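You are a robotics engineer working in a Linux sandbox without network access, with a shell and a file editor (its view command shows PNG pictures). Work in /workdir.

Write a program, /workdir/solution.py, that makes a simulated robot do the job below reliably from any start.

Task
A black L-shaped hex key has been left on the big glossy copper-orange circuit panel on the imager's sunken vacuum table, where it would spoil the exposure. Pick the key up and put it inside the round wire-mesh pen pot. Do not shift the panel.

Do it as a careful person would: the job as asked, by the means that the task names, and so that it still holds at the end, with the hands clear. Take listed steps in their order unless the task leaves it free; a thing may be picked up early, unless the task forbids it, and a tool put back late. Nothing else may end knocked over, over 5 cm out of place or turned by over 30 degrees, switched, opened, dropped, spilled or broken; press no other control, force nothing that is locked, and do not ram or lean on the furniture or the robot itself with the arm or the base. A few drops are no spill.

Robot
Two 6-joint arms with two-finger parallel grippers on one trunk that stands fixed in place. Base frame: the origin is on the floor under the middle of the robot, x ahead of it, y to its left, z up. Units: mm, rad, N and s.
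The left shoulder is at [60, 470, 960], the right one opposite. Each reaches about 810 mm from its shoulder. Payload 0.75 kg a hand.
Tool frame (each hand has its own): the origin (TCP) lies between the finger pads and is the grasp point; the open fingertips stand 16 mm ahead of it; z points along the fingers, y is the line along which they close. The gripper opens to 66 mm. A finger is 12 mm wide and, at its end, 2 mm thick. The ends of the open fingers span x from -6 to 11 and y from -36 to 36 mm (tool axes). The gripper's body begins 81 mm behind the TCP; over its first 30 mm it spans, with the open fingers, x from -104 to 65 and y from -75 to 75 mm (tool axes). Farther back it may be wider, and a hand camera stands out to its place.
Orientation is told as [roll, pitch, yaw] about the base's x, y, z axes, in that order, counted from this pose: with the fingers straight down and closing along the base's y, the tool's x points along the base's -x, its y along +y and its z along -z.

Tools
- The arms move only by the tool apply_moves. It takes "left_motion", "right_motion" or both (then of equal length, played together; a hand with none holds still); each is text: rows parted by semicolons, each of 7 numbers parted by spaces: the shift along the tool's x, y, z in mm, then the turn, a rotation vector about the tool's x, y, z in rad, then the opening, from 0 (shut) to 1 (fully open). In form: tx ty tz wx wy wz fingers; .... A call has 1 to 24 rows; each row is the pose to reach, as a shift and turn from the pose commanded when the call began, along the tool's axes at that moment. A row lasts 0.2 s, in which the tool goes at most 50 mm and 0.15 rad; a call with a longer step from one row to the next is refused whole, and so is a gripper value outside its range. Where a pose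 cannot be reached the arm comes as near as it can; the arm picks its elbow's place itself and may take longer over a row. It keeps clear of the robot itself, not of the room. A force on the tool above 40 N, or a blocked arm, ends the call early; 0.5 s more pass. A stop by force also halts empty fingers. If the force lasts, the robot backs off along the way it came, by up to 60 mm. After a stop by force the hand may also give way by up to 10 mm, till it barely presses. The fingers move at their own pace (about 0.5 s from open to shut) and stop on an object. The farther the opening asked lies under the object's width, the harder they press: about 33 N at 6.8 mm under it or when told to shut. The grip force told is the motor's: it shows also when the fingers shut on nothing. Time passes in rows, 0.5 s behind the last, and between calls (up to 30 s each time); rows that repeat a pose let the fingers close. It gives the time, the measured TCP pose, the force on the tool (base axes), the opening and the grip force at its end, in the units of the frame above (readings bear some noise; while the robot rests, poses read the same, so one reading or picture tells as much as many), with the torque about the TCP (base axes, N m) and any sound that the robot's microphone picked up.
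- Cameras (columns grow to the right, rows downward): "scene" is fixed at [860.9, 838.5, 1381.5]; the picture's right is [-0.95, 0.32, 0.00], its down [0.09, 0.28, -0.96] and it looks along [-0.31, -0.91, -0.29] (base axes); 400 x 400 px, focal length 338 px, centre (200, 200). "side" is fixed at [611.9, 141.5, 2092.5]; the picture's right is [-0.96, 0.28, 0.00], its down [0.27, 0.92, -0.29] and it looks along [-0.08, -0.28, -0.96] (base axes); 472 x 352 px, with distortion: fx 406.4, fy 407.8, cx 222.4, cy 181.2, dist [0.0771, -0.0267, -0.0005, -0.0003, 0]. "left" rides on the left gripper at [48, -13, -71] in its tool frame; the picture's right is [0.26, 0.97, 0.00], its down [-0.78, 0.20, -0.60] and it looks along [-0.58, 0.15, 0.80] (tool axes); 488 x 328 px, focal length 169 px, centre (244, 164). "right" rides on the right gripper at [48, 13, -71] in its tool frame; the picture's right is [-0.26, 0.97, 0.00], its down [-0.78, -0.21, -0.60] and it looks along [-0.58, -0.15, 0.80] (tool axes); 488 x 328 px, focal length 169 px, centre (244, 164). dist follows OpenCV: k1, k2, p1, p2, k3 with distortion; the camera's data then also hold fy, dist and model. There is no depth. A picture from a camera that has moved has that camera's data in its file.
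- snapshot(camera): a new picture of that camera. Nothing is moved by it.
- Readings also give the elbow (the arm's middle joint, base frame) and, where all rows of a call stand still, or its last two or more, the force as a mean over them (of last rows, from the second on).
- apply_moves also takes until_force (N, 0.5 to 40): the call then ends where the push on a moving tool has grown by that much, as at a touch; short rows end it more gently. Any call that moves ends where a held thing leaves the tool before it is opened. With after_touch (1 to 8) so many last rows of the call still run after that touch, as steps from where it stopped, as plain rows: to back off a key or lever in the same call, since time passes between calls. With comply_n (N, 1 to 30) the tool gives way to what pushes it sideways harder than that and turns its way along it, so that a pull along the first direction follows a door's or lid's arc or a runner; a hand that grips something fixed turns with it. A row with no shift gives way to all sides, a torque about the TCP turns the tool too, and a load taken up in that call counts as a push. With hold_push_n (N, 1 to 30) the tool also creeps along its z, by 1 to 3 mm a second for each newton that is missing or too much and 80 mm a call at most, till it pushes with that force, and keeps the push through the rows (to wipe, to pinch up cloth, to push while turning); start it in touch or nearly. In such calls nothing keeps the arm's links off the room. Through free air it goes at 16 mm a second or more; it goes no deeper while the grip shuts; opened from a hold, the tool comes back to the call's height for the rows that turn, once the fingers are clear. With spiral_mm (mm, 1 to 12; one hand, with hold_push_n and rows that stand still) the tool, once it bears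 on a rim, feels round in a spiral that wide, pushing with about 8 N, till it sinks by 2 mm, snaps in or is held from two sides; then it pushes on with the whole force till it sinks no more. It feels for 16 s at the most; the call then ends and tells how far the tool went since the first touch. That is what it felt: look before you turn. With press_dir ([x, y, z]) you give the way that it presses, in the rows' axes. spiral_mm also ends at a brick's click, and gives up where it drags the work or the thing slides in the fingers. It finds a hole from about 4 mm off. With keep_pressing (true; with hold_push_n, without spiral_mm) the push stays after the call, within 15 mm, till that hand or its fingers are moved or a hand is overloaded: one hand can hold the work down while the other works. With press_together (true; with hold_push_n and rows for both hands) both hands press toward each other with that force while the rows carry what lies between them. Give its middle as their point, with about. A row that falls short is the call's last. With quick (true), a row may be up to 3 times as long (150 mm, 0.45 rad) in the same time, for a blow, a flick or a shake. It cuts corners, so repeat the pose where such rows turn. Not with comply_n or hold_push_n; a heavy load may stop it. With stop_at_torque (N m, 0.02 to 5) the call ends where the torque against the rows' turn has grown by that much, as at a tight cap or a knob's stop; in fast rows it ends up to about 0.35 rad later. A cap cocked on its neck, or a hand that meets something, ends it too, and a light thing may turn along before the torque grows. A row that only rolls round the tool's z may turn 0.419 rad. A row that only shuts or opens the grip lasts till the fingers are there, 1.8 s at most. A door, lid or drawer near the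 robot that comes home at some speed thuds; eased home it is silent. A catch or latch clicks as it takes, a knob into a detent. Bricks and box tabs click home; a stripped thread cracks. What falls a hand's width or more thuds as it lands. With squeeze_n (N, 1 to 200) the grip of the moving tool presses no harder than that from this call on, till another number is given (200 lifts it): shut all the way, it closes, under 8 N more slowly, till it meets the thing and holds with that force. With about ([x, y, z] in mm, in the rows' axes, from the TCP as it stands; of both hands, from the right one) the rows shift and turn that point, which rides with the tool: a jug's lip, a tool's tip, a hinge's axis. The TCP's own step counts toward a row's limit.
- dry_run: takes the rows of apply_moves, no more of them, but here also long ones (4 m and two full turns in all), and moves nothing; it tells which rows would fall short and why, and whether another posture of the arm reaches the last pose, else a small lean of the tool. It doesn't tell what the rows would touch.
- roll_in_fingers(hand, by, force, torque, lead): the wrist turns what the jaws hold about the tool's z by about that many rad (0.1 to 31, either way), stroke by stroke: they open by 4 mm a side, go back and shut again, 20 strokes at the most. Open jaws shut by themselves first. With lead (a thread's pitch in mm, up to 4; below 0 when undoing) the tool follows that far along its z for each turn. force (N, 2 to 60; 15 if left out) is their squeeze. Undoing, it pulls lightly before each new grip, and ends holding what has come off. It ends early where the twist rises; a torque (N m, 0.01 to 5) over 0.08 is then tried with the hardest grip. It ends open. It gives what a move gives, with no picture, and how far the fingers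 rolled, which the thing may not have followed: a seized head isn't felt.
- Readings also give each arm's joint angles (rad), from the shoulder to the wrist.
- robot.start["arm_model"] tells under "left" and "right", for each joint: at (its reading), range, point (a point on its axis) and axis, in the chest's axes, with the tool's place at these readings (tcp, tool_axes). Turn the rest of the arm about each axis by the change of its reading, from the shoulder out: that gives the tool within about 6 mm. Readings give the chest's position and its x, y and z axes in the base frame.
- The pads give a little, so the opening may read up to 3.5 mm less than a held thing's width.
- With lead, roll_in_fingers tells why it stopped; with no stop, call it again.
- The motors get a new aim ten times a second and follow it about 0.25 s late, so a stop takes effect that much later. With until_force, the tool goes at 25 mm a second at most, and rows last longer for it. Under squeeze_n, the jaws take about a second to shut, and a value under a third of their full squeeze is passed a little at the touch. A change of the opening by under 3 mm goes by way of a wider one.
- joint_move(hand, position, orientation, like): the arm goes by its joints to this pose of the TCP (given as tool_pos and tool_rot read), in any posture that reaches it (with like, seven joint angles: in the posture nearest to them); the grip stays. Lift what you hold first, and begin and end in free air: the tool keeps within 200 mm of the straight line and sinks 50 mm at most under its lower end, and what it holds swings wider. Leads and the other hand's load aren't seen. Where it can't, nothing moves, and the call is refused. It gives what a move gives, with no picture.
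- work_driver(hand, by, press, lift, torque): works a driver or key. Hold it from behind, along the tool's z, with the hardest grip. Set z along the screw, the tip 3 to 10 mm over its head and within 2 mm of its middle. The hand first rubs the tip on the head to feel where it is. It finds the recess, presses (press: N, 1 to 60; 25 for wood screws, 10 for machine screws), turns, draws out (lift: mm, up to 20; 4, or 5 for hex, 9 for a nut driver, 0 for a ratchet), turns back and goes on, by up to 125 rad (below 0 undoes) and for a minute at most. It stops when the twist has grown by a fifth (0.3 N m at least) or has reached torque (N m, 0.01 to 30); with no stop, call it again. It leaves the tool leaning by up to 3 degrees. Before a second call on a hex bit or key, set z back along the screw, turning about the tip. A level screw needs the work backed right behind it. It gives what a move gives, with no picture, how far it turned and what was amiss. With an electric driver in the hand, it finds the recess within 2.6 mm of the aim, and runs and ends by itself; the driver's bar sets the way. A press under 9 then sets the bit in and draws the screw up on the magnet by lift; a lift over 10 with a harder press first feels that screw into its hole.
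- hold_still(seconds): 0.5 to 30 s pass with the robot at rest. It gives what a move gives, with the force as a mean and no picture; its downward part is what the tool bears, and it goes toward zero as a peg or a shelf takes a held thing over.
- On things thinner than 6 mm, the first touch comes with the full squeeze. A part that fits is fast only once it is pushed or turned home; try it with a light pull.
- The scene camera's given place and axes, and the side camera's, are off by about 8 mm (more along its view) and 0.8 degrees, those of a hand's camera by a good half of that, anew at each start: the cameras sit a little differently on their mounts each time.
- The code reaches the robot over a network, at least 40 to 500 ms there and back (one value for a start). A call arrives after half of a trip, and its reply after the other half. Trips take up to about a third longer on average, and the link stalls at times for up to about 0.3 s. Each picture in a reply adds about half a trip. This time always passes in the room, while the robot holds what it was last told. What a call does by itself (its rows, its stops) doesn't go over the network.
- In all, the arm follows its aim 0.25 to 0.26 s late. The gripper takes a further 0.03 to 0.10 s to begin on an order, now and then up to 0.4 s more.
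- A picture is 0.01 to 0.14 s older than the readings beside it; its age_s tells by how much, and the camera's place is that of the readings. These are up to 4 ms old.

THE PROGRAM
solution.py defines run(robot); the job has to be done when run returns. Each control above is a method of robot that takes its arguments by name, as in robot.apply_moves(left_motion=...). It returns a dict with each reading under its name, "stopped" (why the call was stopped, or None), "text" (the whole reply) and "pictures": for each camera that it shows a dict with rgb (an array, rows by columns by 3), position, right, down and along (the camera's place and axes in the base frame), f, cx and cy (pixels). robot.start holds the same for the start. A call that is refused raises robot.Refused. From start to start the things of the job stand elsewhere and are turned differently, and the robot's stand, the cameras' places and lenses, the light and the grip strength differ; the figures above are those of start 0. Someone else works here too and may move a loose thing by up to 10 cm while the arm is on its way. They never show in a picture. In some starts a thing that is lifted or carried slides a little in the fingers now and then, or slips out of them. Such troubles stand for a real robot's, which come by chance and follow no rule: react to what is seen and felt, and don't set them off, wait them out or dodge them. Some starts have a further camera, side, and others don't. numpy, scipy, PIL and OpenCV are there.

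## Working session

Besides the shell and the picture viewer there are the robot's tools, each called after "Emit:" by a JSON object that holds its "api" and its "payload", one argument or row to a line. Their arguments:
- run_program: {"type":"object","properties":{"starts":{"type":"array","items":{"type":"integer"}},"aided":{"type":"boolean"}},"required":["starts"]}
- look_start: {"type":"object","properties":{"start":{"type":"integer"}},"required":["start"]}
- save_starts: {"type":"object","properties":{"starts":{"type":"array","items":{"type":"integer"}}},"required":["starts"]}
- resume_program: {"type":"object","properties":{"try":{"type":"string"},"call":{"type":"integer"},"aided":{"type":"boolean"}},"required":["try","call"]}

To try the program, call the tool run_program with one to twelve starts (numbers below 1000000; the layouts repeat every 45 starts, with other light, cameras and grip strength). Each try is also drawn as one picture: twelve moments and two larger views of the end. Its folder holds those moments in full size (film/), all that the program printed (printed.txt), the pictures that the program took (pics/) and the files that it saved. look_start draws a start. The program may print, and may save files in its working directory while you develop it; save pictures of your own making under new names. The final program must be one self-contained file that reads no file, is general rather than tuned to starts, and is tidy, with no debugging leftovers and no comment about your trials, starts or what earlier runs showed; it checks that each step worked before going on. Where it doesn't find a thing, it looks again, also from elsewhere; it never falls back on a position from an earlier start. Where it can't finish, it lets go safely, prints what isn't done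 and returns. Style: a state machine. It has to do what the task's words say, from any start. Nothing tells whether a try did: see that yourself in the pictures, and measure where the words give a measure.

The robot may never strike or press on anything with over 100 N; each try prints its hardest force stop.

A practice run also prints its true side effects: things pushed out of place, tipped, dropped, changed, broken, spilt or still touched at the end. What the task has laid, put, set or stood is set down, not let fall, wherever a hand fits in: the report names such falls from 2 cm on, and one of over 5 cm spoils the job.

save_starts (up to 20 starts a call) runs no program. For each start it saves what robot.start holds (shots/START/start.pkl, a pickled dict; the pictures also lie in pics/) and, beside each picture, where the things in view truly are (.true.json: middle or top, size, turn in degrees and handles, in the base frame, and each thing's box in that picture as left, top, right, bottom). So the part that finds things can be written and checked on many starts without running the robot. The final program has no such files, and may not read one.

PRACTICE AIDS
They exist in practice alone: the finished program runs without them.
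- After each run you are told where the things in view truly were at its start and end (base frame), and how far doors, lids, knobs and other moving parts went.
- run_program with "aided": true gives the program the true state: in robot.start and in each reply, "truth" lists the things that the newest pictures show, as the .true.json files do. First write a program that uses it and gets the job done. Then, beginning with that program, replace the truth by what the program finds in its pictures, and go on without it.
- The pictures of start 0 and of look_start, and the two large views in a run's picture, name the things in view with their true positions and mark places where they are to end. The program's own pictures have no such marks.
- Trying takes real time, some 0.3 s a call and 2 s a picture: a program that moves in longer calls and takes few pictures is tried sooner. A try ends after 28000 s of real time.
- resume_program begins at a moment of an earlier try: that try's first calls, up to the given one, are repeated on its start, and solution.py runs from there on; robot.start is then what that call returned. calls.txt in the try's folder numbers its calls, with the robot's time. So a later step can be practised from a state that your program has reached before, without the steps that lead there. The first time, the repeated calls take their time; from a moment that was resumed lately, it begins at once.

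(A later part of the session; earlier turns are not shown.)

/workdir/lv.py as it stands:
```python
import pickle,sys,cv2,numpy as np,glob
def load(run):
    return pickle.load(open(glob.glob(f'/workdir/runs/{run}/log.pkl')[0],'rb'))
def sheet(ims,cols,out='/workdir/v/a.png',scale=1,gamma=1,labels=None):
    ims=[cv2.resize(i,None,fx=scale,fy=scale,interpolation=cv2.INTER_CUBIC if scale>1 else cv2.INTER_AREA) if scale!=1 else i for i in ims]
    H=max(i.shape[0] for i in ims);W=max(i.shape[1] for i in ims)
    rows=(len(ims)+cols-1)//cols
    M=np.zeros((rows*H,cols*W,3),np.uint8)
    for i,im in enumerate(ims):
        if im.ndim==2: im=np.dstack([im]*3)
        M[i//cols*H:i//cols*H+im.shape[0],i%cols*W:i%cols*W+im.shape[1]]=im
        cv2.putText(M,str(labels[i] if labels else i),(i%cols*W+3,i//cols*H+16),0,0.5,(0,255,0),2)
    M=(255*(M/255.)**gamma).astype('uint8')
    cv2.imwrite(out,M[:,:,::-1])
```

```bash
cd /workdir && ls && python3 summ2.py '020*' && wc -l src/*.py
```

```text
a1.py
a2.py
a3.py
a4.py
a5.py
a6.py
a7.py
a8.py
b.sh
base_exp.py
calls.py
cf.py
corners.pkl
cy.py
d1.py
d2.py
d3.py
d4.py
d5.py
d6.py
ds.py
e_.py
ed.py
k1.pkl
k1.py
k2.pkl
k2.py
k3.py
k4.py
k5.py
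k6.py
k7.py
k8.py
k9.py
kin.py
lv.py
man.py
mc.py
mkexp.py
mont.py
moved.py
o1.txt
o2.txt
p1.py
p2.py
p3.py
pics
q1.pkl
q1.py
q2.py
q3.py
q4.py
rel.py
runs
say.py
shots
slips.py
solution.py
src
src_v1
src_v2
start0
study.py
summ.py
summ2.py
t1.py
t2.py
tips.py
touch.py
v
vk.py
vw.py
020_start1 221s FIND_P@12 P0.74 FIND_K@24 |r S 1 25 0 c0.92 .63 .40 .49 T[2.8,0.2,-3.4] .31 L[-0.5,0.3,-0.1] T[0.3,0.2,-2.1] .88 |l L -1 45 0 c1.0 .92 .84 .83 T[-0.3,-0.7,3.4] .51 P0.65 rim0.92 T[-0.3,1.7,-7.5] P0.69 area538 {'pen': [-5.0, -2.0, -5.0]}
020_start15 178s FIND_P@10 P0.67 FIND_K@20 |r L 1 31 -0.2 c0.4 .76 .69 .68 T[0.5,1.2,1.1] .47 L[0.1,-0.3,0.2] T[-0.5,2.3,-3.5] .95 |l L -1 45 0 c1.0 .96 .88 .86 T[-1.2,-0.8,1.2] .55 P0.65 rim0.93 T[1.2,0.2,-0.,] P0.66 area299 {}
020_start17 238s FIND_P@12 P0.91 FIND_K@23 |r L 1 37 -0.4 c0.64 .76 .04 FIND_K@61 |r S 1 22 0 c1.0 .65 .49 .53 T[3.,1.4,-1.3] .30 L[-0.2,0.4,0.2] T[2.5,0.8,1.8] .90 |l L -1 45 0 c1.0 .93 .86 .86 T[0.7,-0.8,1.1] .62 P0.80 rim0.94 T[-0.6,0.1,-4.9] P0.73 area645 {'pen': [-6.0, -6.0, 0.0]}
020_start20 200s FIND_P@10 P0.62 FIND_K@19 |r L 1 40 -0.2 c0.27 .78 .55 .58 T[1.1,2.3,-0.1] .49 L[-0.2,1.5,-0.4] T[0.2,0.2,-8.3] .92 |l L -1 45 0 c1.0 .92 .12 FIND_K@120 |l L -1 45 0 c1.0 .90 .87 .86 T[0.8,-0.4,4.8] .59 P0.49 rim0.91 T[1.3,3.2,10.6] P0.56 area319 {}
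020_start23 230s FIND_P@12 P0.57 P0.63 FIND_K@26 |r S 1 40 0.2 c0.35 .64 .67 .70 T[3.4,1.3,5.8] .60 L[1.8,-0.2,-0.1] T[1.6,1.7,-0.2] .87 |l L -1 45 0 c0.82 .93 .87 .84 T[-0.7,-0.2,3.5] .64 P0.41 rim0.31 P0.51 rim0.59 T[-0.8,-0.5,10.2] P0.39 area0 P0.65 area0 FIND_K@188 EXC choose_grasp GiveUp('no hand can take the key where it lies') EXC choose_grasp GiveUp('no hand can take the key where it lies') {'pen': [-18.0, 26.0, -3.0]}
020_start25 223s FIND_P@11 P0.81 FIND_K@21 |r L 1 37 -0.2 c0.8 .78 .77 .71 T[0.7,1.9,0.2] .43 L[1.,2.,0.] T[-0.3,2.,-3.2] .95 |l L -1 45 0 c1.0 .94 .86 .87 T[-0.7,-0.7,4.2] .48 STOP(stopped in row 8 (left hand): the held thing left the tool; ) EXC carry_to_pot Slipped() RECOVE@143 FIND_K@145 |l L -1 45 0 c1.0 .94 .86 .86 T[0.4,-1.5,3.6] .46 P0.65 rim0.88 T[0.8,-0.9,0.6] P0.54 area350 {'pen': [0.0, 1.0, 1.0]}
020_start26 267s FIND_P@10 P0.80 FIND_K@20 |r L 1 28 0 c0.67 .78 .74 .74 T[1.5,1.3,-0.5] .60 L[0.4,0.1,-0.,] T[1.2,2.4,0.1] .82 |l L -1 45 0 c1.0 .93 .89 .87 T[0.2,0.3,3.7] .66 STOP(stopped in row 11 (left hand): the held thing left the tool;) EXC carry_to_pot Slipped() RECOVE@131 FIND_K@133 |l L -1 45 0 c1.0 .94 .86 .85 T[0.3,-0.9,3.7] .66 EXC pinch Slipped() RECOVE@162 FIND_K@164 |l L -1 45 0 c1.0 .94 .86 .85 T[0.6,-0.3,3.7] .67 STOP(stopped in row 8 (left hand): the held thing left the tool; ) EXC carry_to_pot Slipped() RECOVE@196 FIND_K@197 |l L -1 45 0 c0.88 .94 .84 .83 T[0.1,-0.3,4.,] .66 P0.61 rim0.97 T[3.,1.2,-3.9] P0.65 area207 {'pen': [-2.0, -2.0, 2.0]}
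020_start6 500s FIND_P@13 P0.75 FIND_K@23 |r L 1 19 0 c1.0 .70 .15 FIND_K@58 |r S 1 31 0.2 c0.78 .66 .60 .55 T[1.1,0.,9.4] .52 L[-0.1,-2.3,-0.1] STOP(stopped in row 3 (right hand): the held thing left the tool;) EXC lay_down Slipped() RECOVE@103 FIND_K@104 |r S 1 34 0 c0.95 .72 .53 .52 T[1.2,0.1,1.2] .42 L[0.2,1.6,-0.1] EXC pinch Blocked('the fingers did not close on the key') RECOVE@147 FIND_K@152 |r S 1 34 0 c1.0 .76 .61 .58 T[1.6,-0.3,1.1] .41 L[0.2,0.1,-0.2] EXC pinch Blocked('the fingers did not close on the key') RECOVE@194 FIND_K@199 |r S 1 31 0 c0.9 .74 .61 .54 T[1.1,0.3,3.,] .49 L[-0.2,0.1,0.5] EXC pinch Blocked('the fingers did not close on the key') RECOVE@238 FIND_K@243 |r S 1 31 0 c0.99 .74 .57 .55 T[1.3,-0.5,0.8] .49 L[0.4,-0.1,-0.1] EXC pinch Blocked('the fingers did not close on the key') RECOVE@284 FIND_K@288 |r S 1 28 0 c0.85 .74 .58 .55 T[2.3,-0.,0.5] .51 L[0.8,-0.7,-0.1] EXC pinch Blocked('the fingers did not close on the key') RECOVE@330 FIND_K@336 |r S 1 28 0 c0.92 .72 .58 .60 T[1.9,-0.8,-0.3] .50 L[0.1,-0.4,-0.2] EXC pinch Blocked('the fingers did not close on the key') RECOVE@377 FIND_K@382 |r S 1 25 0 c0.81 .67 .42 .36 T[-0.1,-0.7,17.8] .37 .55 .59 T[1.3,-0.1,-0.2] .48 L[-0.,-0.6,-0.1] EXC pinch Blocked('the fingers did not close on the key') RECOVE@446 FIND_K@451 |r S 1 25 0 c0.91 .70 .56 .58 T[1.2,-0.9,-1.4] .47 L[0.8,0.9,0.1] EXC pinch Blocked('the fingers did not close on the key') RECOVE@493 EXC recover GiveUp('too many moves went wrong') {'cir': [1.0, 2.0, 0.0]}
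   72 src/dev.py
   47 src/e1.py
   11 src/e2.py
   11 src/e3.py
   10 src/e4.py
   44 src/e5.py
  456 src/p1_vision.py
  169 src/p2_arm.py
  306 src/p3_plan.py
  389 src/p4_job.py
 1515 total
```

```bash
cd /workdir && cat src/p4_job.py
```

```text
# ---------------------------------------------------------------------------- the job

SURE, SEEN, FAINT = 0.6, 0.42, 0.28     # scores of a fit, for key and pot alike
RIM_SEEN = 0.4                          # the least contrast of the rim round the fingers
KEY_AREA = 90                           # the least that the key covers of the pot's floor
MAX_STEPS, MAX_SETBACKS = 80, 8


class GiveUp(Exception):
    """The job cannot be finished."""


def apart(one, other):
    return np.linalg.norm((one.middle - other.middle)[:2])


class Job:
    """The state machine. Each state does one step, checks it and returns the next state."""

    def __init__(self, robot):
        self.robot = robot
        self.arms = [Arm(robot, name) for name in HANDS]
        self.fixed_cameras = [name for name in robot.start["pictures"] if name not in HANDS]
        self.yaw = room_yaw(View(robot.start["pictures"]["scene"]))
        self.overviews = []
        self.counter = self.pot = self.key = None
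        self.lead = None                # where to look for the key first
        self.grasp = self.laid = None   # the planned grasp, and where it will lay the key
        self.load = None                # the held key's points, from the fingertips in tool axes
        self.insertion = None
        self.setbacks = 0

    @property
    def holder(self):
        return next((arm for arm in self.arms if arm.holding), None)

    def nearest_arm(self, point):
        return min(self.arms, key=lambda arm: np.linalg.norm(arm.shoulder - point))

    # ---- moving

    def travel(self, arm, tip, axes, width=FULL_WIDTH):
        """Takes a hand to a pose, with the other one out of its way."""
        for other in self.arms:
            if other is not arm:
                self.park(other)
        self.fly(arm, np.array(tip, float), axes, width)

    @staticmethod
    def fly(arm, tip, axes, width=FULL_WIDTH):
        """Takes a hand to a pose, over everything on the station. Empty fingers open to width."""
        for place in way_up(arm, arm.aim, arm.tilt @ arm.aim_axes, SAFE_Z + KEY_LONG * arm.holding):
            arm.move(place, None, 22)
        if not arm.holding:
            arm.opening = width / FULL_WIDTH
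        way = way_up(arm, tip, axes, SAFE_Z)[::-1] + [tip]
        for place in way:
            arm.move(place, axes, 40 if place is way[0] and not arm.holding else 22)

    def park(self, arm):
        home = arm.shoulder + [240, 0, 200]
        if np.linalg.norm(arm.aim - home) > 40:
            self.fly(arm, home, leaning(0, 0))

    @staticmethod
    def settle(arm, tip, axes, rounds=2):
        """Moves until the fingertips themselves, not only their aim, are over the place."""
        arm.move(tip, axes, 15)
        for _ in range(rounds):
            miss = (tip - arm.tip) * [1, 1, 0]
            if np.linalg.norm(miss) > 2:
                arm.move(arm.aim + miss.clip(-8, 8), None, 10)

    @staticmethod
    def rise(arm, height):
        """Raises the fingertips to a height; the soft arm hangs well under a rising aim."""
        for extra in (15, 3, 3):
            if arm.tip[2] < height - 4:
                goal = arm.aim[2] + height - arm.tip[2] + extra
                for place in way_up(arm, arm.aim, arm.tilt @ arm.aim_axes, goal):
                    arm.move(place, None, 10)

    @staticmethod
    def touch_down(arm, tip, doubt):
        """Lowers the hand until something bears it, then takes the weight off.

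        The joints' friction also stalls the hand for a step or two, but without the force
        growing. Gives the aim at which the hand pressed.
        """
        drift = (arm.aim - arm.tip).clip(-4, 4) * [1, 1, 0]
        arm.move(tip + drift + UP * 12, None, 8)
        heights, free = [np.inf] * 3 + [arm.tip[2]], []
        while arm.aim[2] > tip[2] - doubt - 25 and heights[-1] > tip[2] - doubt:
            miss = ((tip - arm.tip) * [0.5, 0.5, 0]).clip(-1.5, 1.5) * (heights[-1] > tip[2] + 8)
            arm.move(arm.aim + miss - UP * 2.5, None, 5)
            heights.append(arm.tip[2])
            if heights[-2] - heights[-1] > 1.5:
                free.append(arm.support)
            borne = free and arm.support > np.median(free) + 2.7 and heights[-3] - heights[-1] < 1
            if borne or heights[-5] - heights[-1] < 0.8:
                pressing = arm.aim
                arm.move(pressing + UP * 0.9 * max(heights[-1] - pressing[2], 5), None, 5)
                return pressing
        raise Blocked("nothing bears the hand where a surface should be")

    @staticmethod
    def close_in(arm, pressing):
        """Brings resting fingers up to the key just off the panel, so as not to drag that."""
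        rest, resting = arm.tip, arm.aim
        while arm.tip[2] < rest[2] + 0.5 and arm.aim[2] < resting[2] + 30:
            drift = ((rest - arm.tip) * [0.5, 0.5, 0]).clip(-1.5, 1.5)
            arm.move(arm.aim + drift + UP * 2, None, 5)
        arm.set_opening(SNUG_WIDTH)
        arm.move(pressing + UP * 2, None, 4)
        arm.move(resting, None, 5)

    def set_down(self, laid):
        """Lays the held key flat on the surface, lets go and lifts the hand."""
        arm = self.holder
        tip, axes = self.grasp.pose(laid)
        self.rise(arm, CARRY_Z)
        arm.move(np.r_[tip[:2], arm.aim[2]], axes, 15)
        arm.look(self.yaw)
        arm.move(np.r_[tip[:2], CARRY_Z], axes, 12)
        self.touch_down(arm, tip, 16)
        arm.holding, self.key, self.lead = False, laid, laid.middle
        arm.set_opening(20)
        self.rise(arm, CARRY_Z)

    # ---- looking

    def look_at(self, point, **options):
        """A hand camera's view of the point, or None where no hand gets to see it."""
        arm = self.holder or self.nearest_arm(point)
        pose = viewing_pose(arm, point, **options)
        if pose is None:
            return None
        self.travel(arm, *pose)
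        return arm.look(self.yaw)

    def places_to_look(self, lead, search):
        """The last known place, then what the wide views suggest, then the whole workspace."""
        if lead is not None:
            yield lead, 0.0
            yield lead, -0.5
        views = [View(self.robot.snapshot(camera=name)["pictures"][name]) for name in self.fixed_cameras]
        views += self.overviews * (lead is None)
        likely = list(likeliest_places([thing for view in views for thing in search(view, REACHABLE)]))
        scan = list(ground_grid(REACHABLE, 170, COUNTER_Z)[1:, 1:].reshape(-1, 3) - [85, 85, 0])
        middle = lead if lead is not None else likely[0] if likely else scan[0]
        scan.sort(key=lambda point: np.linalg.norm(point - middle))
        for point, swing in [(p, s) for s in (0.0, -0.5) for p in likely[:3]] + [(p, 0.0) for p in scan]:
            yield point, swing

    def seek(self, lead, search):
        """Looks at one place after another until a find is clear, or two views agree on it."""
        earlier = []
        for point, swing in self.places_to_look(lead, search):
            for more in (0.0, 0.5, -0.3):
                view = self.look_at(point, swing=swing + more)
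                finds = search(view, box_around(point, 160)) if view else []
                finds = [find for find in finds if find.score > SEEN]
                for find in finds:
                    if find.score > SURE or any(apart(find, other) < 20 for other in earlier):
                        return find
                if not finds:
                    break
                earlier, point = earlier + finds, finds[0].middle
        return None

    def refit_key(self, view, shift):
        """The key in a new view: where it was, unless it shows better somewhere near."""
        key = fit_key(view, self.key, shift, 7.0)
        if key.score < SEEN:
            for other in search_key(view, box_around(key.middle, 160), self.counter)[:1]:
                lost, elsewhere = key.score < FAINT, apart(other, key) > 20
                if other.score > SEEN and lost and not elsewhere or other.score > SURE and elsewhere:
                    return other
        return key

    def key_has_moved(self, key):
        return key.side != self.key.side or np.abs(key.points() - self.key.points()).max() > 22

    # ---- states

    def survey(self):
        """Each hand's camera looks over its half of the station."""
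        self.overviews = []
        for arm in self.arms:
            for x, z, lean in ((300, 1150, 0), (460, 1130, 18)):
                self.travel(arm, [x, arm.sign * 190, z], leaning(0, np.radians(lean)))
                self.overviews.append(arm.look(self.yaw))
        self.counter = Counter(self.overviews)
        return self.find_pot

    def find_pot(self):
        pot = self.seek(self.pot and self.pot.middle, search_pot)
        if pot is None:
            raise GiveUp("the pen pot was not found")
        self.pot = pot
        return self.sight_pot if self.holder else self.find_key

    def find_key(self):
        self.key = self.seek(self.lead, lambda view, box: search_key(view, box, self.counter))
        if self.key is None:
            raise GiveUp("the hex key was not found")
        self.lead = self.key.middle
        return self.choose_grasp

    def choose_grasp(self):
        """Takes the key for the pot if it lies right for that; else plans to lay it so."""
        taker = self.nearest_arm(self.pot.base)
        if self.counter.margin(self.key.middle) > 0:
            for self.grasp in upright_grasps(taker):
                if self.grasp.comfort(self.key, self.pot, self.counter) > 0.15:
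                    return self.approach
        plan = plan_relay(lifting_grasps(self.arms), self.key, taker, self.pot, self.counter)
        if plan is None:
            raise GiveUp("no hand can take the key where it lies")
        self.grasp, self.laid = plan
        return self.approach

    def approach(self):
        """Steers the open fingers in by sight."""
        grasp, arm = self.grasp, self.grasp.arm
        self.travel(arm, grasp.stations(self.key)[0], grasp.pose(self.key)[1], GRASP_WIDTH)
        for step, shift in enumerate((8, 3, 3)):
            if step:
                self.settle(arm, grasp.stations(self.key)[1], grasp.pose(self.key)[1], 1)
            key = self.refit_key(arm.look(self.yaw), shift)
            if key.score < FAINT:
                return self.find_key
            moved = self.key_has_moved(key)
            self.key, self.lead = key, key.middle
            if moved:
                return self.choose_grasp
            if not key.gauged:
                self.key = replace(key, level=key.bend[2] - KEY_RADIUS, gauged=True)
        return self.pinch

    def pinch(self):
        """Sets the fingertips on the surface on both sides of the key and closes them."""
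        grasp, arm = self.grasp, self.grasp.arm
        tip, axes = grasp.pose(self.key)
        self.settle(arm, np.r_[tip[:2], arm.aim[2] - 8], axes, 1)
        pressing = self.touch_down(arm, tip, 14)
        if abs(arm.tip[2] - self.key.bend[2]) > 8:
            self.key = replace(self.key, bend=np.r_[self.key.bend[:2], arm.tip[2]],
                               level=arm.tip[2] - KEY_RADIUS)
            return self.approach
        key = self.refit_key(arm.look(self.yaw), 2)
        if key.score > SEEN and self.key_has_moved(key):
            self.key, self.lead = key, key.middle
            self.rise(arm, CARRY_Z)
            return self.choose_grasp
        if self.counter.level(self.key.middle) < COUNTER_Z:
            self.close_in(arm, pressing)
        arm.set_opening(0)
        if not EMPTY_WIDTH < arm.width < 3 * KEY_RADIUS:
            raise Blocked("the fingers did not close on the key")
        self.key, self.grasp = grasp.gripped(self.key), replace(grasp, skew=0.0)
        self.load = (self.key.points() - tip) @ axes
        arm.holding = True
        self.rise(arm, CARRY_Z)
        return self.carry_to_pot if grasp.upright else self.lay_down

    def lay_down(self):
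        arm = self.holder
        self.set_down(self.laid)
        arm.move(self.grasp.stations(self.key)[0], None, 20)
        key = self.refit_key(arm.look(self.yaw), 6)
        if key.score < SEEN:
            return self.find_key
        self.key, self.lead = key, key.middle
        return self.choose_grasp

    def plan_for_pot(self):
        """Plans the way into the pot, and gives the pose from which to sight it."""
        self.insertion = plan_insertion(self.holder, self.load, self.pot, self.counter)
        if self.insertion is None:
            raise GiveUp("the hand cannot reach into the pot")
        return sighting_place(self.holder, self.insertion[0], self.load, self.pot), self.insertion[0]

    def carry_to_pot(self):
        """Turns the key upright and brings it to just short of the pot."""
        arm = self.holder
        arm.play(carrying_way(arm, self.load, *self.plan_for_pot(), self.pot, self.counter))
        return self.sight_pot

    def sight_pot(self):
        """Measures the pot from the hand that holds the key."""
        arm = self.holder
        place, axes = self.plan_for_pot()
        self.rise(arm, place[2] - 10)
        arm.move(np.r_[place[:2], max(place[2], arm.aim[2])], axes, 15)
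        found = search_pot(arm.look(self.yaw), box_around(self.pot.base, 130))
        if not found or found[0].score < FAINT:
            return self.find_pot
        moved = apart(found[0], self.pot) > 25
        self.pot = found[0]
        return self.sight_pot if moved else self.stand_in_pot

    def stand_in_pot(self):
        """Lowers the key's short leg through the mouth to the floor, and lets go."""
        arm, pot = self.holder, self.pot
        above, inside = self.insertion
        self.settle(arm, np.r_[over_mouth(above, self.load, pot, 0)[:2], arm.aim[2]], above, 0)
        arm.look(self.yaw)
        self.settle(arm, over_mouth(above, self.load, pot, 20), above)
        self.settle(arm, over_mouth(above, self.load, pot, -15), above, 1)
        self.settle(arm, pot.base + stand_offset(inside, self.load)[0] + UP * 30, inside, 1)
        view = arm.look(self.yaw)
        pot = fit_pot(view, pot, 3, 3)
        if pot_contrast(view, pot.base[None], 0.0, 60, 0.2)[0, 0] < RIM_SEEN:
            return self.sight_pot
        self.touch_down(arm, pot.base + stand_offset(arm.axes, self.load)[0], 20)
        arm.holding, self.lead = False, pot.base
        arm.set_opening(RELEASE_WIDTH)
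        self.rise(arm, pot.mouth[2] + 50)
        return self.check

    def check(self):
        """Looks down into the pot for the key."""
        arm, above = self.grasp.arm, self.insertion[0]
        over_pot = over_mouth(above, self.load, self.pot, 10)
        for place in (over_pot, (over_pot + sighting_place(arm, above, self.load, self.pot)) / 2):
            self.travel(arm, place, above)
            view = arm.look(self.yaw)
            for pot in search_pot(view, box_around(self.pot.base, 130))[:1]:
                if pot.score > FAINT and key_in_pot(view, pot) > KEY_AREA:
                    return None
        return self.find_key

    def recover(self):
        """After a slip or a blocked move: frees the hands and takes the job up again."""
        self.setbacks += 1
        if self.setbacks > MAX_SETBACKS:
            raise GiveUp("too many moves went wrong")
        if self.holder:
            self.rise(self.holder, CARRY_Z)
            return self.sight_pot if self.grasp.upright else self.lay_down
        for arm in self.arms:
            if arm.width < RELEASE_WIDTH:
                arm.set_opening(RELEASE_WIDTH)
            self.rise(arm, CARRY_Z)
        if self.pot is None:
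            return self.survey
        by_pot = self.insertion is not None and self.pot.gap(self.lead[None]) < 60
        return self.check if by_pot else self.find_key

    def work(self):
        state = self.survey
        for _ in range(MAX_STEPS):
            try:
                state = state()
            except Slipped:
                if self.holder:
                    self.lead = np.r_[self.holder.tip[:2], COUNTER_Z]
                    self.holder.holding = False
                state = self.recover
            except (Blocked, self.robot.Refused):
                state = self.recover
            if state is None:
                return
        raise GiveUp("the key would not go into the pot")

    def clear_hands(self):
        """Puts a key that is still held back where it was taken, and parks both arms."""
        if self.holder:
            tip, axes = self.grasp.pose(self.key)
            self.fly(self.holder, np.r_[tip[:2], CARRY_Z], axes)
            self.set_down(self.key)
        for arm in self.arms:
            self.park(arm)


def run(robot):
    job = Job(robot)
    try:
        job.work()
        print("The hex key stands in the pen pot.")
    except GiveUp as reason:
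        print("Not done: the hex key is not in the pen pot; %s." % reason)
    try:
        job.clear_hands()
    except (Blocked, Slipped, robot.Refused) as trouble:
        print("Not done: the arms are not parked. %s" % trouble)
```

```bash
cd /workdir && cat src/p2_arm.py src/p3_plan.py
```

```text
# ---------------------------------------------------------------------------- the arms

FINGERS_DOWN = np.diag([-1.0, 1.0, -1.0])
EMPTY_WIDTH = 1.5


def leaning(azimuth, lean):
    """Tool axes with the fingers leaning towards an azimuth and the camera underneath."""
    return turn(UP * azimuth) @ turn([0, -lean, 0]) @ FINGERS_DOWN


class Blocked(Exception):
    """A move could not be made as planned."""


class Slipped(Exception):
    """The key has left the fingers."""


class Arm:
    """One arm. Poses are those of the fingertips (TIP), with the tool's true axes."""

    def __init__(self, robot, name):
        self.robot, self.name = robot, name
        self.sign = 1 if name == "left" else -1
        start = self.reading = robot.start
        model = start["arm_model"][name]
        points = np.array(model["point"])
        self.shoulder = start["chest position"] + points[1] @ np.array(start["chest axes"])
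        self.links = np.linalg.norm(np.diff([*points[[1, 3, 5]], model["tcp"]], axis=0), axis=1)
        self.tilt = np.eye(3)           # true axes = tilt @ axes as read
        self.aim_tcp, self.aim_axes = self.read_pose()
        self.opening = 1.0
        self.holding = False
        camera = View(start["pictures"][name])
        self.drawn_mount = self.mount = (camera.position - self.aim_tcp) @ self.aim_axes
        self.camera_axes = self.aim_axes.T @ camera.axes
        self.brightest = start["pictures"][name]["rgb"]     # of all pictures with open fingers
        self.last_look = None

    def read_pose(self):
        axes = Rotation.from_euler("xyz", self.reading[self.name + "_tool_rot"]).as_matrix()
        return np.array(self.reading[self.name + "_tool_pos"], float), axes @ FINGERS_DOWN

    @property
    def tip(self):
        tcp, axes = self.read_pose()
        return tcp + axes @ TIP

    @property
    def axes(self):
        return self.tilt @ self.read_pose()[1]

    @property
    def aim(self):
        return self.aim_tcp + self.aim_axes @ TIP

    @property
    def width(self):
        return self.reading[self.name + "_width"]

    @property
    def support(self):
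        return self.reading[self.name + "_contact_force"][2]

    def joints(self, tcp, axes):
        """Base yaw, upper arm and forearm pitch and the three wrist angles; NaN out of reach."""
        upper, fore, hand = self.links
        x, y, z = axes.T
        wrist = tcp - hand * z - self.shoulder
        span = np.linalg.norm(wrist, axis=-1)
        span = np.where((200 < span) & (span < upper + fore - 1), span, np.nan)
        yaw = np.arctan2(wrist[..., 1], wrist[..., 0])
        pitch = np.arccos(wrist[..., 2] / span)
        lift = pitch - np.arccos((span ** 2 + upper ** 2 - fore ** 2) / (2 * span * upper))
        dip = pitch + np.arccos((span ** 2 + fore ** 2 - upper ** 2) / (2 * span * fore))
        sin, cos = np.sin(dip)[..., None], np.cos(dip)[..., None]
        ahead, below = heading(yaw) * sin + UP * cos, heading(yaw) * cos - UP * sin
        return np.stack([yaw, lift, dip, np.arctan2(heading(yaw + np.pi / 2) @ z, below @ z),
                         np.arccos((ahead @ z).clip(-1, 1)), np.arctan2(ahead @ y, -ahead @ x)], -1)

    def ease(self, tip, axes):
        """How far (rad) poses keep the arm from its limits; below zero they are out of reach."""
        read = self.tilt.T @ axes
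        q = np.moveaxis(self.joints(tip - read @ TIP, read), -1, 0)
        spare = np.min([q[2] - q[1] - 0.4, 1.38 - q[1], 2.2 - abs(q[3]), q[4] - 0.2, 2.15 - q[4],
                        2.95 - abs(q[5])], axis=0)
        return np.nan_to_num(spare, nan=-1.0)

    def path(self, tip, axes, speed):
        """Tool poses on a straight line, turning the way that the wrist's joints allow."""
        axes = self.tilt.T @ axes
        tcp = tip - axes @ TIP
        q0, q1 = self.joints(self.aim_tcp, self.aim_axes), self.joints(tcp, axes)
        if np.isnan(q1).any():
            raise Blocked("the pose is out of the %s arm's reach" % self.name)
        share = np.linspace(0, 1, 41)[:, None]
        if np.isnan(q0).any() or np.abs(q1 - q0).max() < 0.3:
            turns = self.aim_axes @ turn(share * rotvec(self.aim_axes.T @ axes))
        else:
            q = q0 + share * (q1 - q0)
            turns = (Rotation.from_euler("ZY", q[:, [0, 2]])
                     * Rotation.from_euler("ZYZ", q[:, 3:])).as_matrix()
        swing = np.linalg.norm(rotvec(turns[:-1].transpose(0, 2, 1) @ turns[1:]), axis=1).max() * 40
        count = int(np.ceil(max(np.linalg.norm(tcp - self.aim_tcp) / speed,
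                                swing / min(0.1, speed / 150), 1)))
        steps = np.ones(count) if count < 3 else np.r_[0.5, np.ones(count - 1), 0.5]
        shares = np.cumsum(steps) / steps.sum()
        blend = Slerp(share[:, 0], Rotation.from_matrix(turns))
        return [(self.aim + s * (tip - self.aim) - m @ TIP, m)
                for s, m in zip(shares, blend(shares.clip(0, 1)).as_matrix())]

    def play(self, poses, **options):
        for first in range(0, len(poses), 24):
            batch = poses[first:first + 24]
            rows = [np.r_[(tcp - self.aim_tcp) @ self.aim_axes, rotvec(self.aim_axes.T @ axes),
                          self.opening] for tcp, axes in batch]
            motion = "; ".join(" ".join("%.5f" % v for v in row) for row in rows)
            self.reading = self.robot.apply_moves(**{self.name + "_motion": motion}, **options)
            self.aim_tcp, self.aim_axes = batch[-1]
            stopped = self.reading["stopped"] or ""
            if stopped:
                self.aim_tcp, self.aim_axes = self.read_pose()
            if "left the tool" in stopped or self.holding and self.width < EMPTY_WIDTH:
                raise Slipped
            if stopped:
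                raise Blocked(stopped)

    def move(self, tip, axes=None, speed=30.0):
        """Moves the aim, by speed mm a row. The soft arm comes to rest near it."""
        axes = self.tilt @ self.aim_axes if axes is None else axes
        self.play(self.path(np.array(tip, float), axes, speed))

    def set_opening(self, width, **options):
        self.opening = width / FULL_WIDTH
        self.play([(self.aim_tcp, self.aim_axes)] * 3, **options)

    def look(self, yaw):
        """A new view of the hand's camera, placed by its true mount and the room's edges."""
        picture = self.robot.snapshot(camera=self.name)["pictures"][self.name]
        if self.width > FULL_WIDTH - 0.5:
            self.calibrate_mount(picture)
        view = View(picture)
        view.position, view.axes = self.mount, self.camera_axes
        for side in (-1, 1):
            for solid in (FINGER, CARRIAGE):
                view.hide((solid + [0, max(self.width, 0) / 2, 0]) * [1, side, 1])
        tcp, read = self.read_pose()
        doubt = 0.05
        if self.last_look is not None:
            moved = (np.linalg.norm(tcp - self.last_look[0]) / 400
                     + np.linalg.norm(rotvec(self.last_look[1].T @ read)))
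            doubt = min(doubt, 0.02 + 0.06 * moved)
        self.last_look = tcp, read
        view.axes = self.tilt @ read @ self.camera_axes
        change = tilt_error(view, yaw, doubt)
        self.tilt, view.axes = change @ self.tilt, change @ view.axes
        view.position = self.tip + self.axes @ (self.mount - TIP)
        return view

    def calibrate_mount(self, picture):
        self.brightest = np.maximum(self.brightest, picture["rgb"])
        view = View(dict(picture, rgb=self.brightest))
        view.position, view.axes = self.drawn_mount, self.camera_axes
        mount = mount_from_fingertips(view)
        if mount is not None:
            self.mount = mount


# ---------------------------------------------------------------------------- planning

GRASP_WIDTH, SNUG_WIDTH, RELEASE_WIDTH = 34.0, 8.5, 12.0
UPRIGHT_LEAN = np.radians(45)       # of the hand that will turn the key upright
UPRIGHT_GRIP = KEY_LONG - 15        # where it holds the long leg, from the bend
CARRY_Z = COUNTER_Z + 35
VIEW_Z = COUNTER_Z + POT_HEIGHT + 50
SAFE_Z = COUNTER_Z + POT_HEIGHT + 90
MIN_EASE = 0.1


def fingers(width):
    """Points along the fingers' edges, from the fingertips, in tool axes."""
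    edges = np.linspace(FINGER[:4], FINGER[4:], 23).reshape(-1, 3) + [0, width / 2, 0]
    return np.vstack([edges, edges * [1, -1, 1]]) - TIP


OPEN_FINGERS = fingers(GRASP_WIDTH)[::9]
HAND = np.vstack([BODY - TIP, OPEN_FINGERS])


class Counter:
    """The pale counter top: a strip in front of the sunken bed, and a wide part left of it."""
    CELL = 5.0

    def __init__(self, views):
        """Sets the edges so that they enclose what the views show as pale, and little else."""
        self.ground = ground_grid(WORKSPACE, self.CELL, COUNTER_Z)
        votes, seen = np.zeros((2,) + self.ground.shape[:2])
        for view in views:
            green = sample(view.green, view.project(self.ground))
            ray = view.position - self.ground
            shown = np.isfinite(green) & (unit(ray)[..., 2] > 0.4)
            if shown.sum() > 50:
                weight = shown / np.linalg.norm(ray, axis=-1)
                pale = green > 0.8 * max(np.percentile(green[shown], 90), 190)
                votes += weight * (pale - 0.5)
                seen += weight
        within = (votes / seen.clip(1e-9))[::-1].cumsum(0)[::-1].cumsum(1)
        darkest = np.minimum.accumulate(np.minimum.accumulate(within[::-1], 0)[::-1], 1)
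        narrowest = int(70 / self.CELL)
        worth = within[:-narrowest, narrowest:] - darkest[narrowest:, :-narrowest]
        i, j = np.unravel_index(worth.argmax(), worth.shape)
        beds = within[i + narrowest:, :j + 1]
        k, m = np.unravel_index(beds.argmin(), beds.shape)
        half = np.array([-0.5, 0.5]) * self.CELL
        self.corner = self.ground[i, j + narrowest, :2] + half          # front left
        self.bed_corner = self.ground[i + narrowest + k, m, :2] + half

    def from_brink(self, points):
        """How far points lie inside the station's outer edges."""
        return ((points[..., :2] - self.corner) * [1, -1]).min(-1)

    def from_bed(self, points):
        """How far points lie outside the bed; negative in it."""
        out = (points[..., :2] - self.bed_corner) * [-1, 1]
        return np.linalg.norm(out.clip(0), axis=-1) + out.max(-1).clip(max=0)

    def margin(self, points):
        return np.minimum(self.from_brink(points), self.from_bed(points))

    def inland(self, points):
        """The points, moved to the strip's middle line, or well onto the wide part."""
        middle = (self.corner[0] + self.bed_corner[0]) / 2 + 5
        beyond = (points[..., 1] - self.bed_corner[1]).clip(0)
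        x = points[..., 0].clip(middle + np.minimum(beyond / 2, 30), middle + 2 * beyond)
        return np.stack([x, points[..., 1], points[..., 2]], -1)

    def at_bed_frame(self, points):
        """Whether any of the points lies by the bed's frame, whose dark gaps look like a key."""
        return bool((abs(self.from_bed(points) + 20) < 25).any())

    def level(self, points):
        return np.where(self.from_bed(points) < 0, PANEL_Z, COUNTER_Z)


@dataclass
class Grasp:
    """A pinch across one leg, with the fingers leaning along that leg."""
    arm: Arm
    on_long_leg: bool
    place: float        # along the leg, from the bend
    towards: int        # 1: the fingers point at the leg's free end; -1: at the bend
    lean: float
    skew: float = 0.0   # how far the closing fingers will swing the key round
    upright: bool = False

    def leg(self, key):
        return key.long_way if self.on_long_leg else key.short_way

    def gripped(self, key):
        """The key as it lies once the fingers have closed on it."""
        swung = replace(key, yaw=key.yaw + self.skew)
        return replace(swung, bend=key.bend + (self.leg(key) - self.leg(swung)) * self.place)

    def pose(self, key):
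        key = self.gripped(key)
        way = self.leg(key) * self.towards
        slope = np.tan(self.lean)
        pad_middle = (min(12 * np.cos(self.lean), 3 / slope) - 3 * slope) / 2
        tip = key.bend + self.leg(key) * self.place - way * pad_middle - UP * KEY_RADIUS
        return tip, leaning(np.arctan2(way[1], way[0]), self.lean)

    def stations(self, key):
        """The fingertips' places on the way in, from which the camera sees the key."""
        tip, axes = self.pose(key)
        return [tip - 70 * axes[:, 2] + UP * 35, tip - 30 * axes[:, 2] + UP * 15, tip]

    def comfort(self, key, pot, counter):
        """From 1 where reach and room are ample to 0 where the hand cannot get to the key."""
        tip, axes = self.pose(key)
        way = np.stack(self.stations(key) + [tip + UP * 60])
        ease = self.arm.ease(way, axes).min(0)
        hand = HAND @ axes.T
        gap = pot.gap(way[:3, ..., None, :] + hand[hand[:, 2] < 175]).min(0)
        sunken = counter.level(key.middle).max() < COUNTER_Z
        low = tip[..., None, :] + (hand if sunken else hand[:len(BODY)])
        over_counter = low[..., 2] - tip[..., None, 2] - sunken * (COUNTER_Z - PANEL_Z)
        headroom = np.maximum(over_counter, -counter.margin(low)).min(-1)
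        footing = counter.margin(tip) * (-1 if sunken else 1)
        return np.min([ease / 0.35, (gap - 12) / 40, (headroom - 8) / 12, footing / 15], axis=0).clip(-1, 1)


def upright_grasps(arm):
    return [Grasp(arm, True, UPRIGHT_GRIP, -1, UPRIGHT_LEAN + np.radians(more), skew, True)
            for skew in (0, -0.15, 0.15) for more in (0, -6, 5)]


def lifting_grasps(arms):
    return [Grasp(arm, on_long_leg, place, towards, lean, skew) for arm in arms
            for on_long_leg, place in ((True, 32.0), (False, 22.0)) for towards in (1, -1)
            for lean in np.radians(np.arange(19, 53, 3)) for skew in (0, -0.2, 0.2, -0.4, 0.4)]


def relay_places(key, taker, pot, counter):
    """For each turn of the key, the places on the counter from which the taker can turn it
    upright, with their comfort."""
    spots = counter.ground[::2, ::2].reshape(-1, 3) + UP * KEY_RADIUS
    spots = spots[(counter.margin(spots) > 10) & (np.linalg.norm(spots - pot.base, axis=1) < 500)]
    for swing in np.radians(np.arange(-180, 180, 10)):
        laid = Key(spots, key.yaw + swing, key.side)
        points = laid.points()
        comfort = np.min([(counter.from_brink(points).min(-1) - 5) / 45,
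                          counter.from_bed(points).min(-1) / 22, (pot.gap(points) - 25) / 60], axis=0)
        for slack in (-0.08, 0.08):
            live = comfort > 0
            if live.any():
                askew = Key(spots[live], laid.yaw + slack, key.side)
                comfort[live] = np.minimum(comfort[live],
                                           upright_grasps(taker)[0].comfort(askew, pot, counter))
        if (comfort > 0).any():
            yield replace(laid, bend=spots[comfort > 0]), comfort[comfort > 0]


def plan_relay(grasps, key, taker, pot, counter):
    """The best of these grasps and the key as it is to be laid for the taker, or None."""
    def awkwardness(grasp):
        return 0.4 * grasp.lean + 2 * abs(grasp.skew)

    places = list(relay_places(key, taker, pot, counter))
    best, best_worth = None, 0.0
    for grasp in sorted(grasps, key=awkwardness):
        at_start = grasp.comfort(key, pot, counter)
        if at_start * np.exp(-awkwardness(grasp)) <= best_worth:
            continue
        held, hold = grasp.gripped(key), replace(grasp, skew=0.0)
        for laid, comfort in places:
            swing, shifts = laid.yaw - held.yaw, (laid.bend - held.bend) * [1, 1, 0]
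            merit = comfort * np.exp(-awkwardness(grasp) - 0.05 * abs(swing)
                                     - np.linalg.norm(shifts, axis=1) / 2000)
            worth = merit * at_start
            for to_go in (0.0, 0.33, 0.67):
                live = worth > best_worth
                if live.any():
                    carried = Key((laid.bend - to_go * shifts)[live], laid.yaw - to_go * swing, key.side)
                    worth[live] = np.minimum(worth[live], merit[live] * hold.comfort(carried, pot, counter))
            if worth.max() > best_worth:
                best, best_worth = (grasp, replace(laid, bend=laid.bend[worth.argmax()])), worth.max()
    return best


def stand_offset(axes, load):
    """The fingertips' offset from the pot's base with the key standing on its floor,
    and the room that then remains to the wall."""
    key, hand = load @ axes.T, fingers(RELEASE_WIDTH) @ axes.T
    height = POT_FLOOR + KEY_RADIUS - key[:, 2].min()
    inside = hand[hand[:, 2] + height < POT_HEIGHT + 2]
    rounded = (key[:, None] + KEY_RADIUS * heading(np.arange(8) * np.pi / 4)).reshape(-1, 3)
    (x, y), radius = cv2.minEnclosingCircle(np.vstack([rounded, inside])[:, :2].astype(np.float32))
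    return np.array([-x, -y, height]), POT_RADIUS - 1.5 - radius


def over_mouth(axes, load, pot, height):
    """The fingertips' place with the key's short leg centred at this height over the rim."""
    foot = load[[0, -1]] @ axes.T
    return pot.mouth + UP * (height + KEY_RADIUS - foot[:, 2].min()) - foot.mean(0) * [1, 1, 0]


def sighting_place(arm, axes, load, pot):
    """A place short of the pot from which the camera sees it past the fingertips."""
    sight = axes @ (TIP - arm.mount)
    near_edge = pot.base - POT_RADIUS * unit(axes[:, 2] * [1, 1, 0])
    return near_edge + sight * (over_mouth(axes, load, pot, 40) - near_edge)[2] / sight[2]


def low_way(arm, load, tip, axes, pot, counter):
    """Tool poses that take the held key to a pose, low and clear of the counter's edges,
    so that it would neither fall far nor off the counter."""
    tcps, reads = (np.array(part) for part in zip(*arm.path(tip, axes, 15)))
    rows = np.arange(len(tcps))
    points = (tcps + reads @ TIP)[:, None] + np.vstack([HAND, load]) @ (arm.tilt @ reads).transpose(0, 2, 1)
    middles = points[:, len(HAND):].mean(1)
    leeway = 10 * np.minimum(rows + 1, rows[::-1])[:, None]
    aside = gaussian_filter1d(counter.inland(middles) - middles, 2, 0).clip(-leeway, leeway)
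    by_pot = np.linalg.norm((points + aside[:, None] - pot.base)[..., :2], axis=-1) < POT_RADIUS + 40
    heights = tcps[:, 2] + (np.where(by_pot, pot.mouth[2] + 48, COUNTER_Z + 40) - points[..., 2]).max(1)
    heights[-1] = tcps[-1, 2]
    heights = (heights - 12 * abs(rows[:, None] - rows)).max(1).clip(arm.aim_tcp[2])
    lift = [(np.r_[arm.aim_tcp[:2], z], arm.aim_axes) for z in np.arange(arm.aim_tcp[2], heights[0], 12)]
    return lift[1:] + list(zip(np.c_[(tcps + aside)[:, :2], heights], reads))


def carrying_way(arm, load, tip, axes, pot, counter):
    """A low way to a pose by the pot. Where there is room, the key turns upright before it rises."""
    def bearing(point):
        return np.arctan2(*(point - arm.shoulder)[1::-1])

    for share in np.linspace(0.8, 0.0, 5):
        middle = counter.inland(arm.aim + share * (tip - arm.aim))
        for swing in np.array([1.0, 0.5, 1.5, 0.0]) * (bearing(middle) - bearing(tip)):
            upright = turn(UP * swing) @ axes
            key = load @ upright.T
            place = np.r_[(middle - key.mean(0))[:2], COUNTER_Z + 40 - key[:, 2].min()]
            if arm.ease(place, upright) < MIN_EASE or pot.gap(place + HAND @ upright.T) < 45:
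                continue
            turning, turned = low_way(arm, load, place, upright, pot, counter), copy(arm)
            turned.aim_tcp, turned.aim_axes = turning[-1]
            way = turning + low_way(turned, load, tip, axes, pot, counter)
            if (all((tcp + read @ TIP)[2] < place[2] + 15 for tcp, read in turning)
                    and all(arm.ease(tcp + read @ TIP, arm.tilt @ read) > -0.1 for tcp, read in way)):
                return way
    return low_way(arm, load, tip, axes, pot, counter)


def plan_insertion(arm, load, pot, counter):
    """The hand's axes over the pot and inside it, or None.

    Where the pot is far, the hand comes in flatter and rights itself on the way down.
    """
    best, best_worth = None, -25.0
    wrist_now = arm.joints(arm.aim_tcp, arm.aim_axes)[5]
    shapes = [(lean, roll) + stand_offset(turn([roll, 0, 0]) @ leaning(0, -lean), load)
              for lean in np.radians(np.arange(20, 56, 4)) for roll in np.radians(np.arange(-18, 19, 6))]
    for lean, roll, offset, room in sorted(shapes, key=lambda shape: -shape[3]):
        for azimuth in np.radians(np.arange(0, 360, 10)):
            spin = turn(UP * azimuth)
            tip, inside = pot.base + spin @ offset, spin @ turn([roll, 0, 0]) @ leaning(0, -lean)
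            for flatter in (0.0, 0.15, 0.3, 0.45):
                worth = min(room, 12) - 12 * flatter
                if worth <= best_worth or arm.ease(tip, inside) < MIN_EASE:
                    break
                above = inside @ turn([0, flatter, 0])
                way = np.array([over_mouth(above, load, pot, 45), sighting_place(arm, above, load, pot)])
                ease = min(arm.ease(way, above).min(), arm.ease(tip + UP * 20, inside))
                twist = abs(arm.joints(tip - inside @ TIP, inside)[5] - wrist_now)
                worth -= (50 * max(0.3 - ease, 0) + 0.7 * np.nan_to_num(twist)
                          + 0.04 * (80 - counter.margin(way[1]).clip(-40, 80)))
                if ease > 0 and worth > best_worth:
                    best, best_worth = (above, inside), worth
    return best


def viewing_pose(arm, point, leans=(25, 32, 39, 46, 53, 60, 18, 11, 4), swing=0.0):
    """A pose above the pot's height from which the fingers leave the point in view, or None."""
    away = point - arm.shoulder
    for lean in np.radians(leans):
        axes = leaning(np.arctan2(away[1], away[0]) + swing, lean)
        sight, camera = axes @ unit(np.array([-0.2, 0, 1])), axes @ (arm.mount - TIP)
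        distance = max(240, (point[2] - camera[2] - VIEW_Z) / sight[2])
        tip = point - distance * sight - camera
        if arm.ease(tip, axes) > 0.2:
            return tip, axes
    return None


def way_up(arm, tip, axes, height):
    """Places from the tip up to a height, drawn inward where the arm would not reach them."""
    inward = np.arange(0, 200, 5)[:, None] * unit((arm.shoulder - tip) * [1, 1, 0])
    count = int(np.ceil((height - tip[2]) / 70))
    lines = [np.r_[tip[:2], z] + inward for z in np.linspace(tip[2], height, max(count, 0) + 1)[1:]]
    places = [line[np.argmax(arm.ease(line, axes) > MIN_EASE)] for line in lines]
    upright = sum(np.allclose(place[:2], tip[:2]) for place in places)
    return places[max(upright - 1, 0):]


def likeliest_places(sightings):
    """The places of things seen in several views, those with the most support first."""
    places = np.array([thing.middle for thing in sightings]).reshape(-1, 3)
    scores = np.array([max(thing.score, 0.0) for thing in sightings])
    near = np.linalg.norm((places[:, None] - places)[..., :2], axis=-1) < 50
    while scores.any():
        group = near[(near @ scores ** 2 * (scores > 0)).argmax()] & (scores > 0)
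        yield np.average(places[group], 0, scores[group] ** 2)
        scores[group] = 0
```

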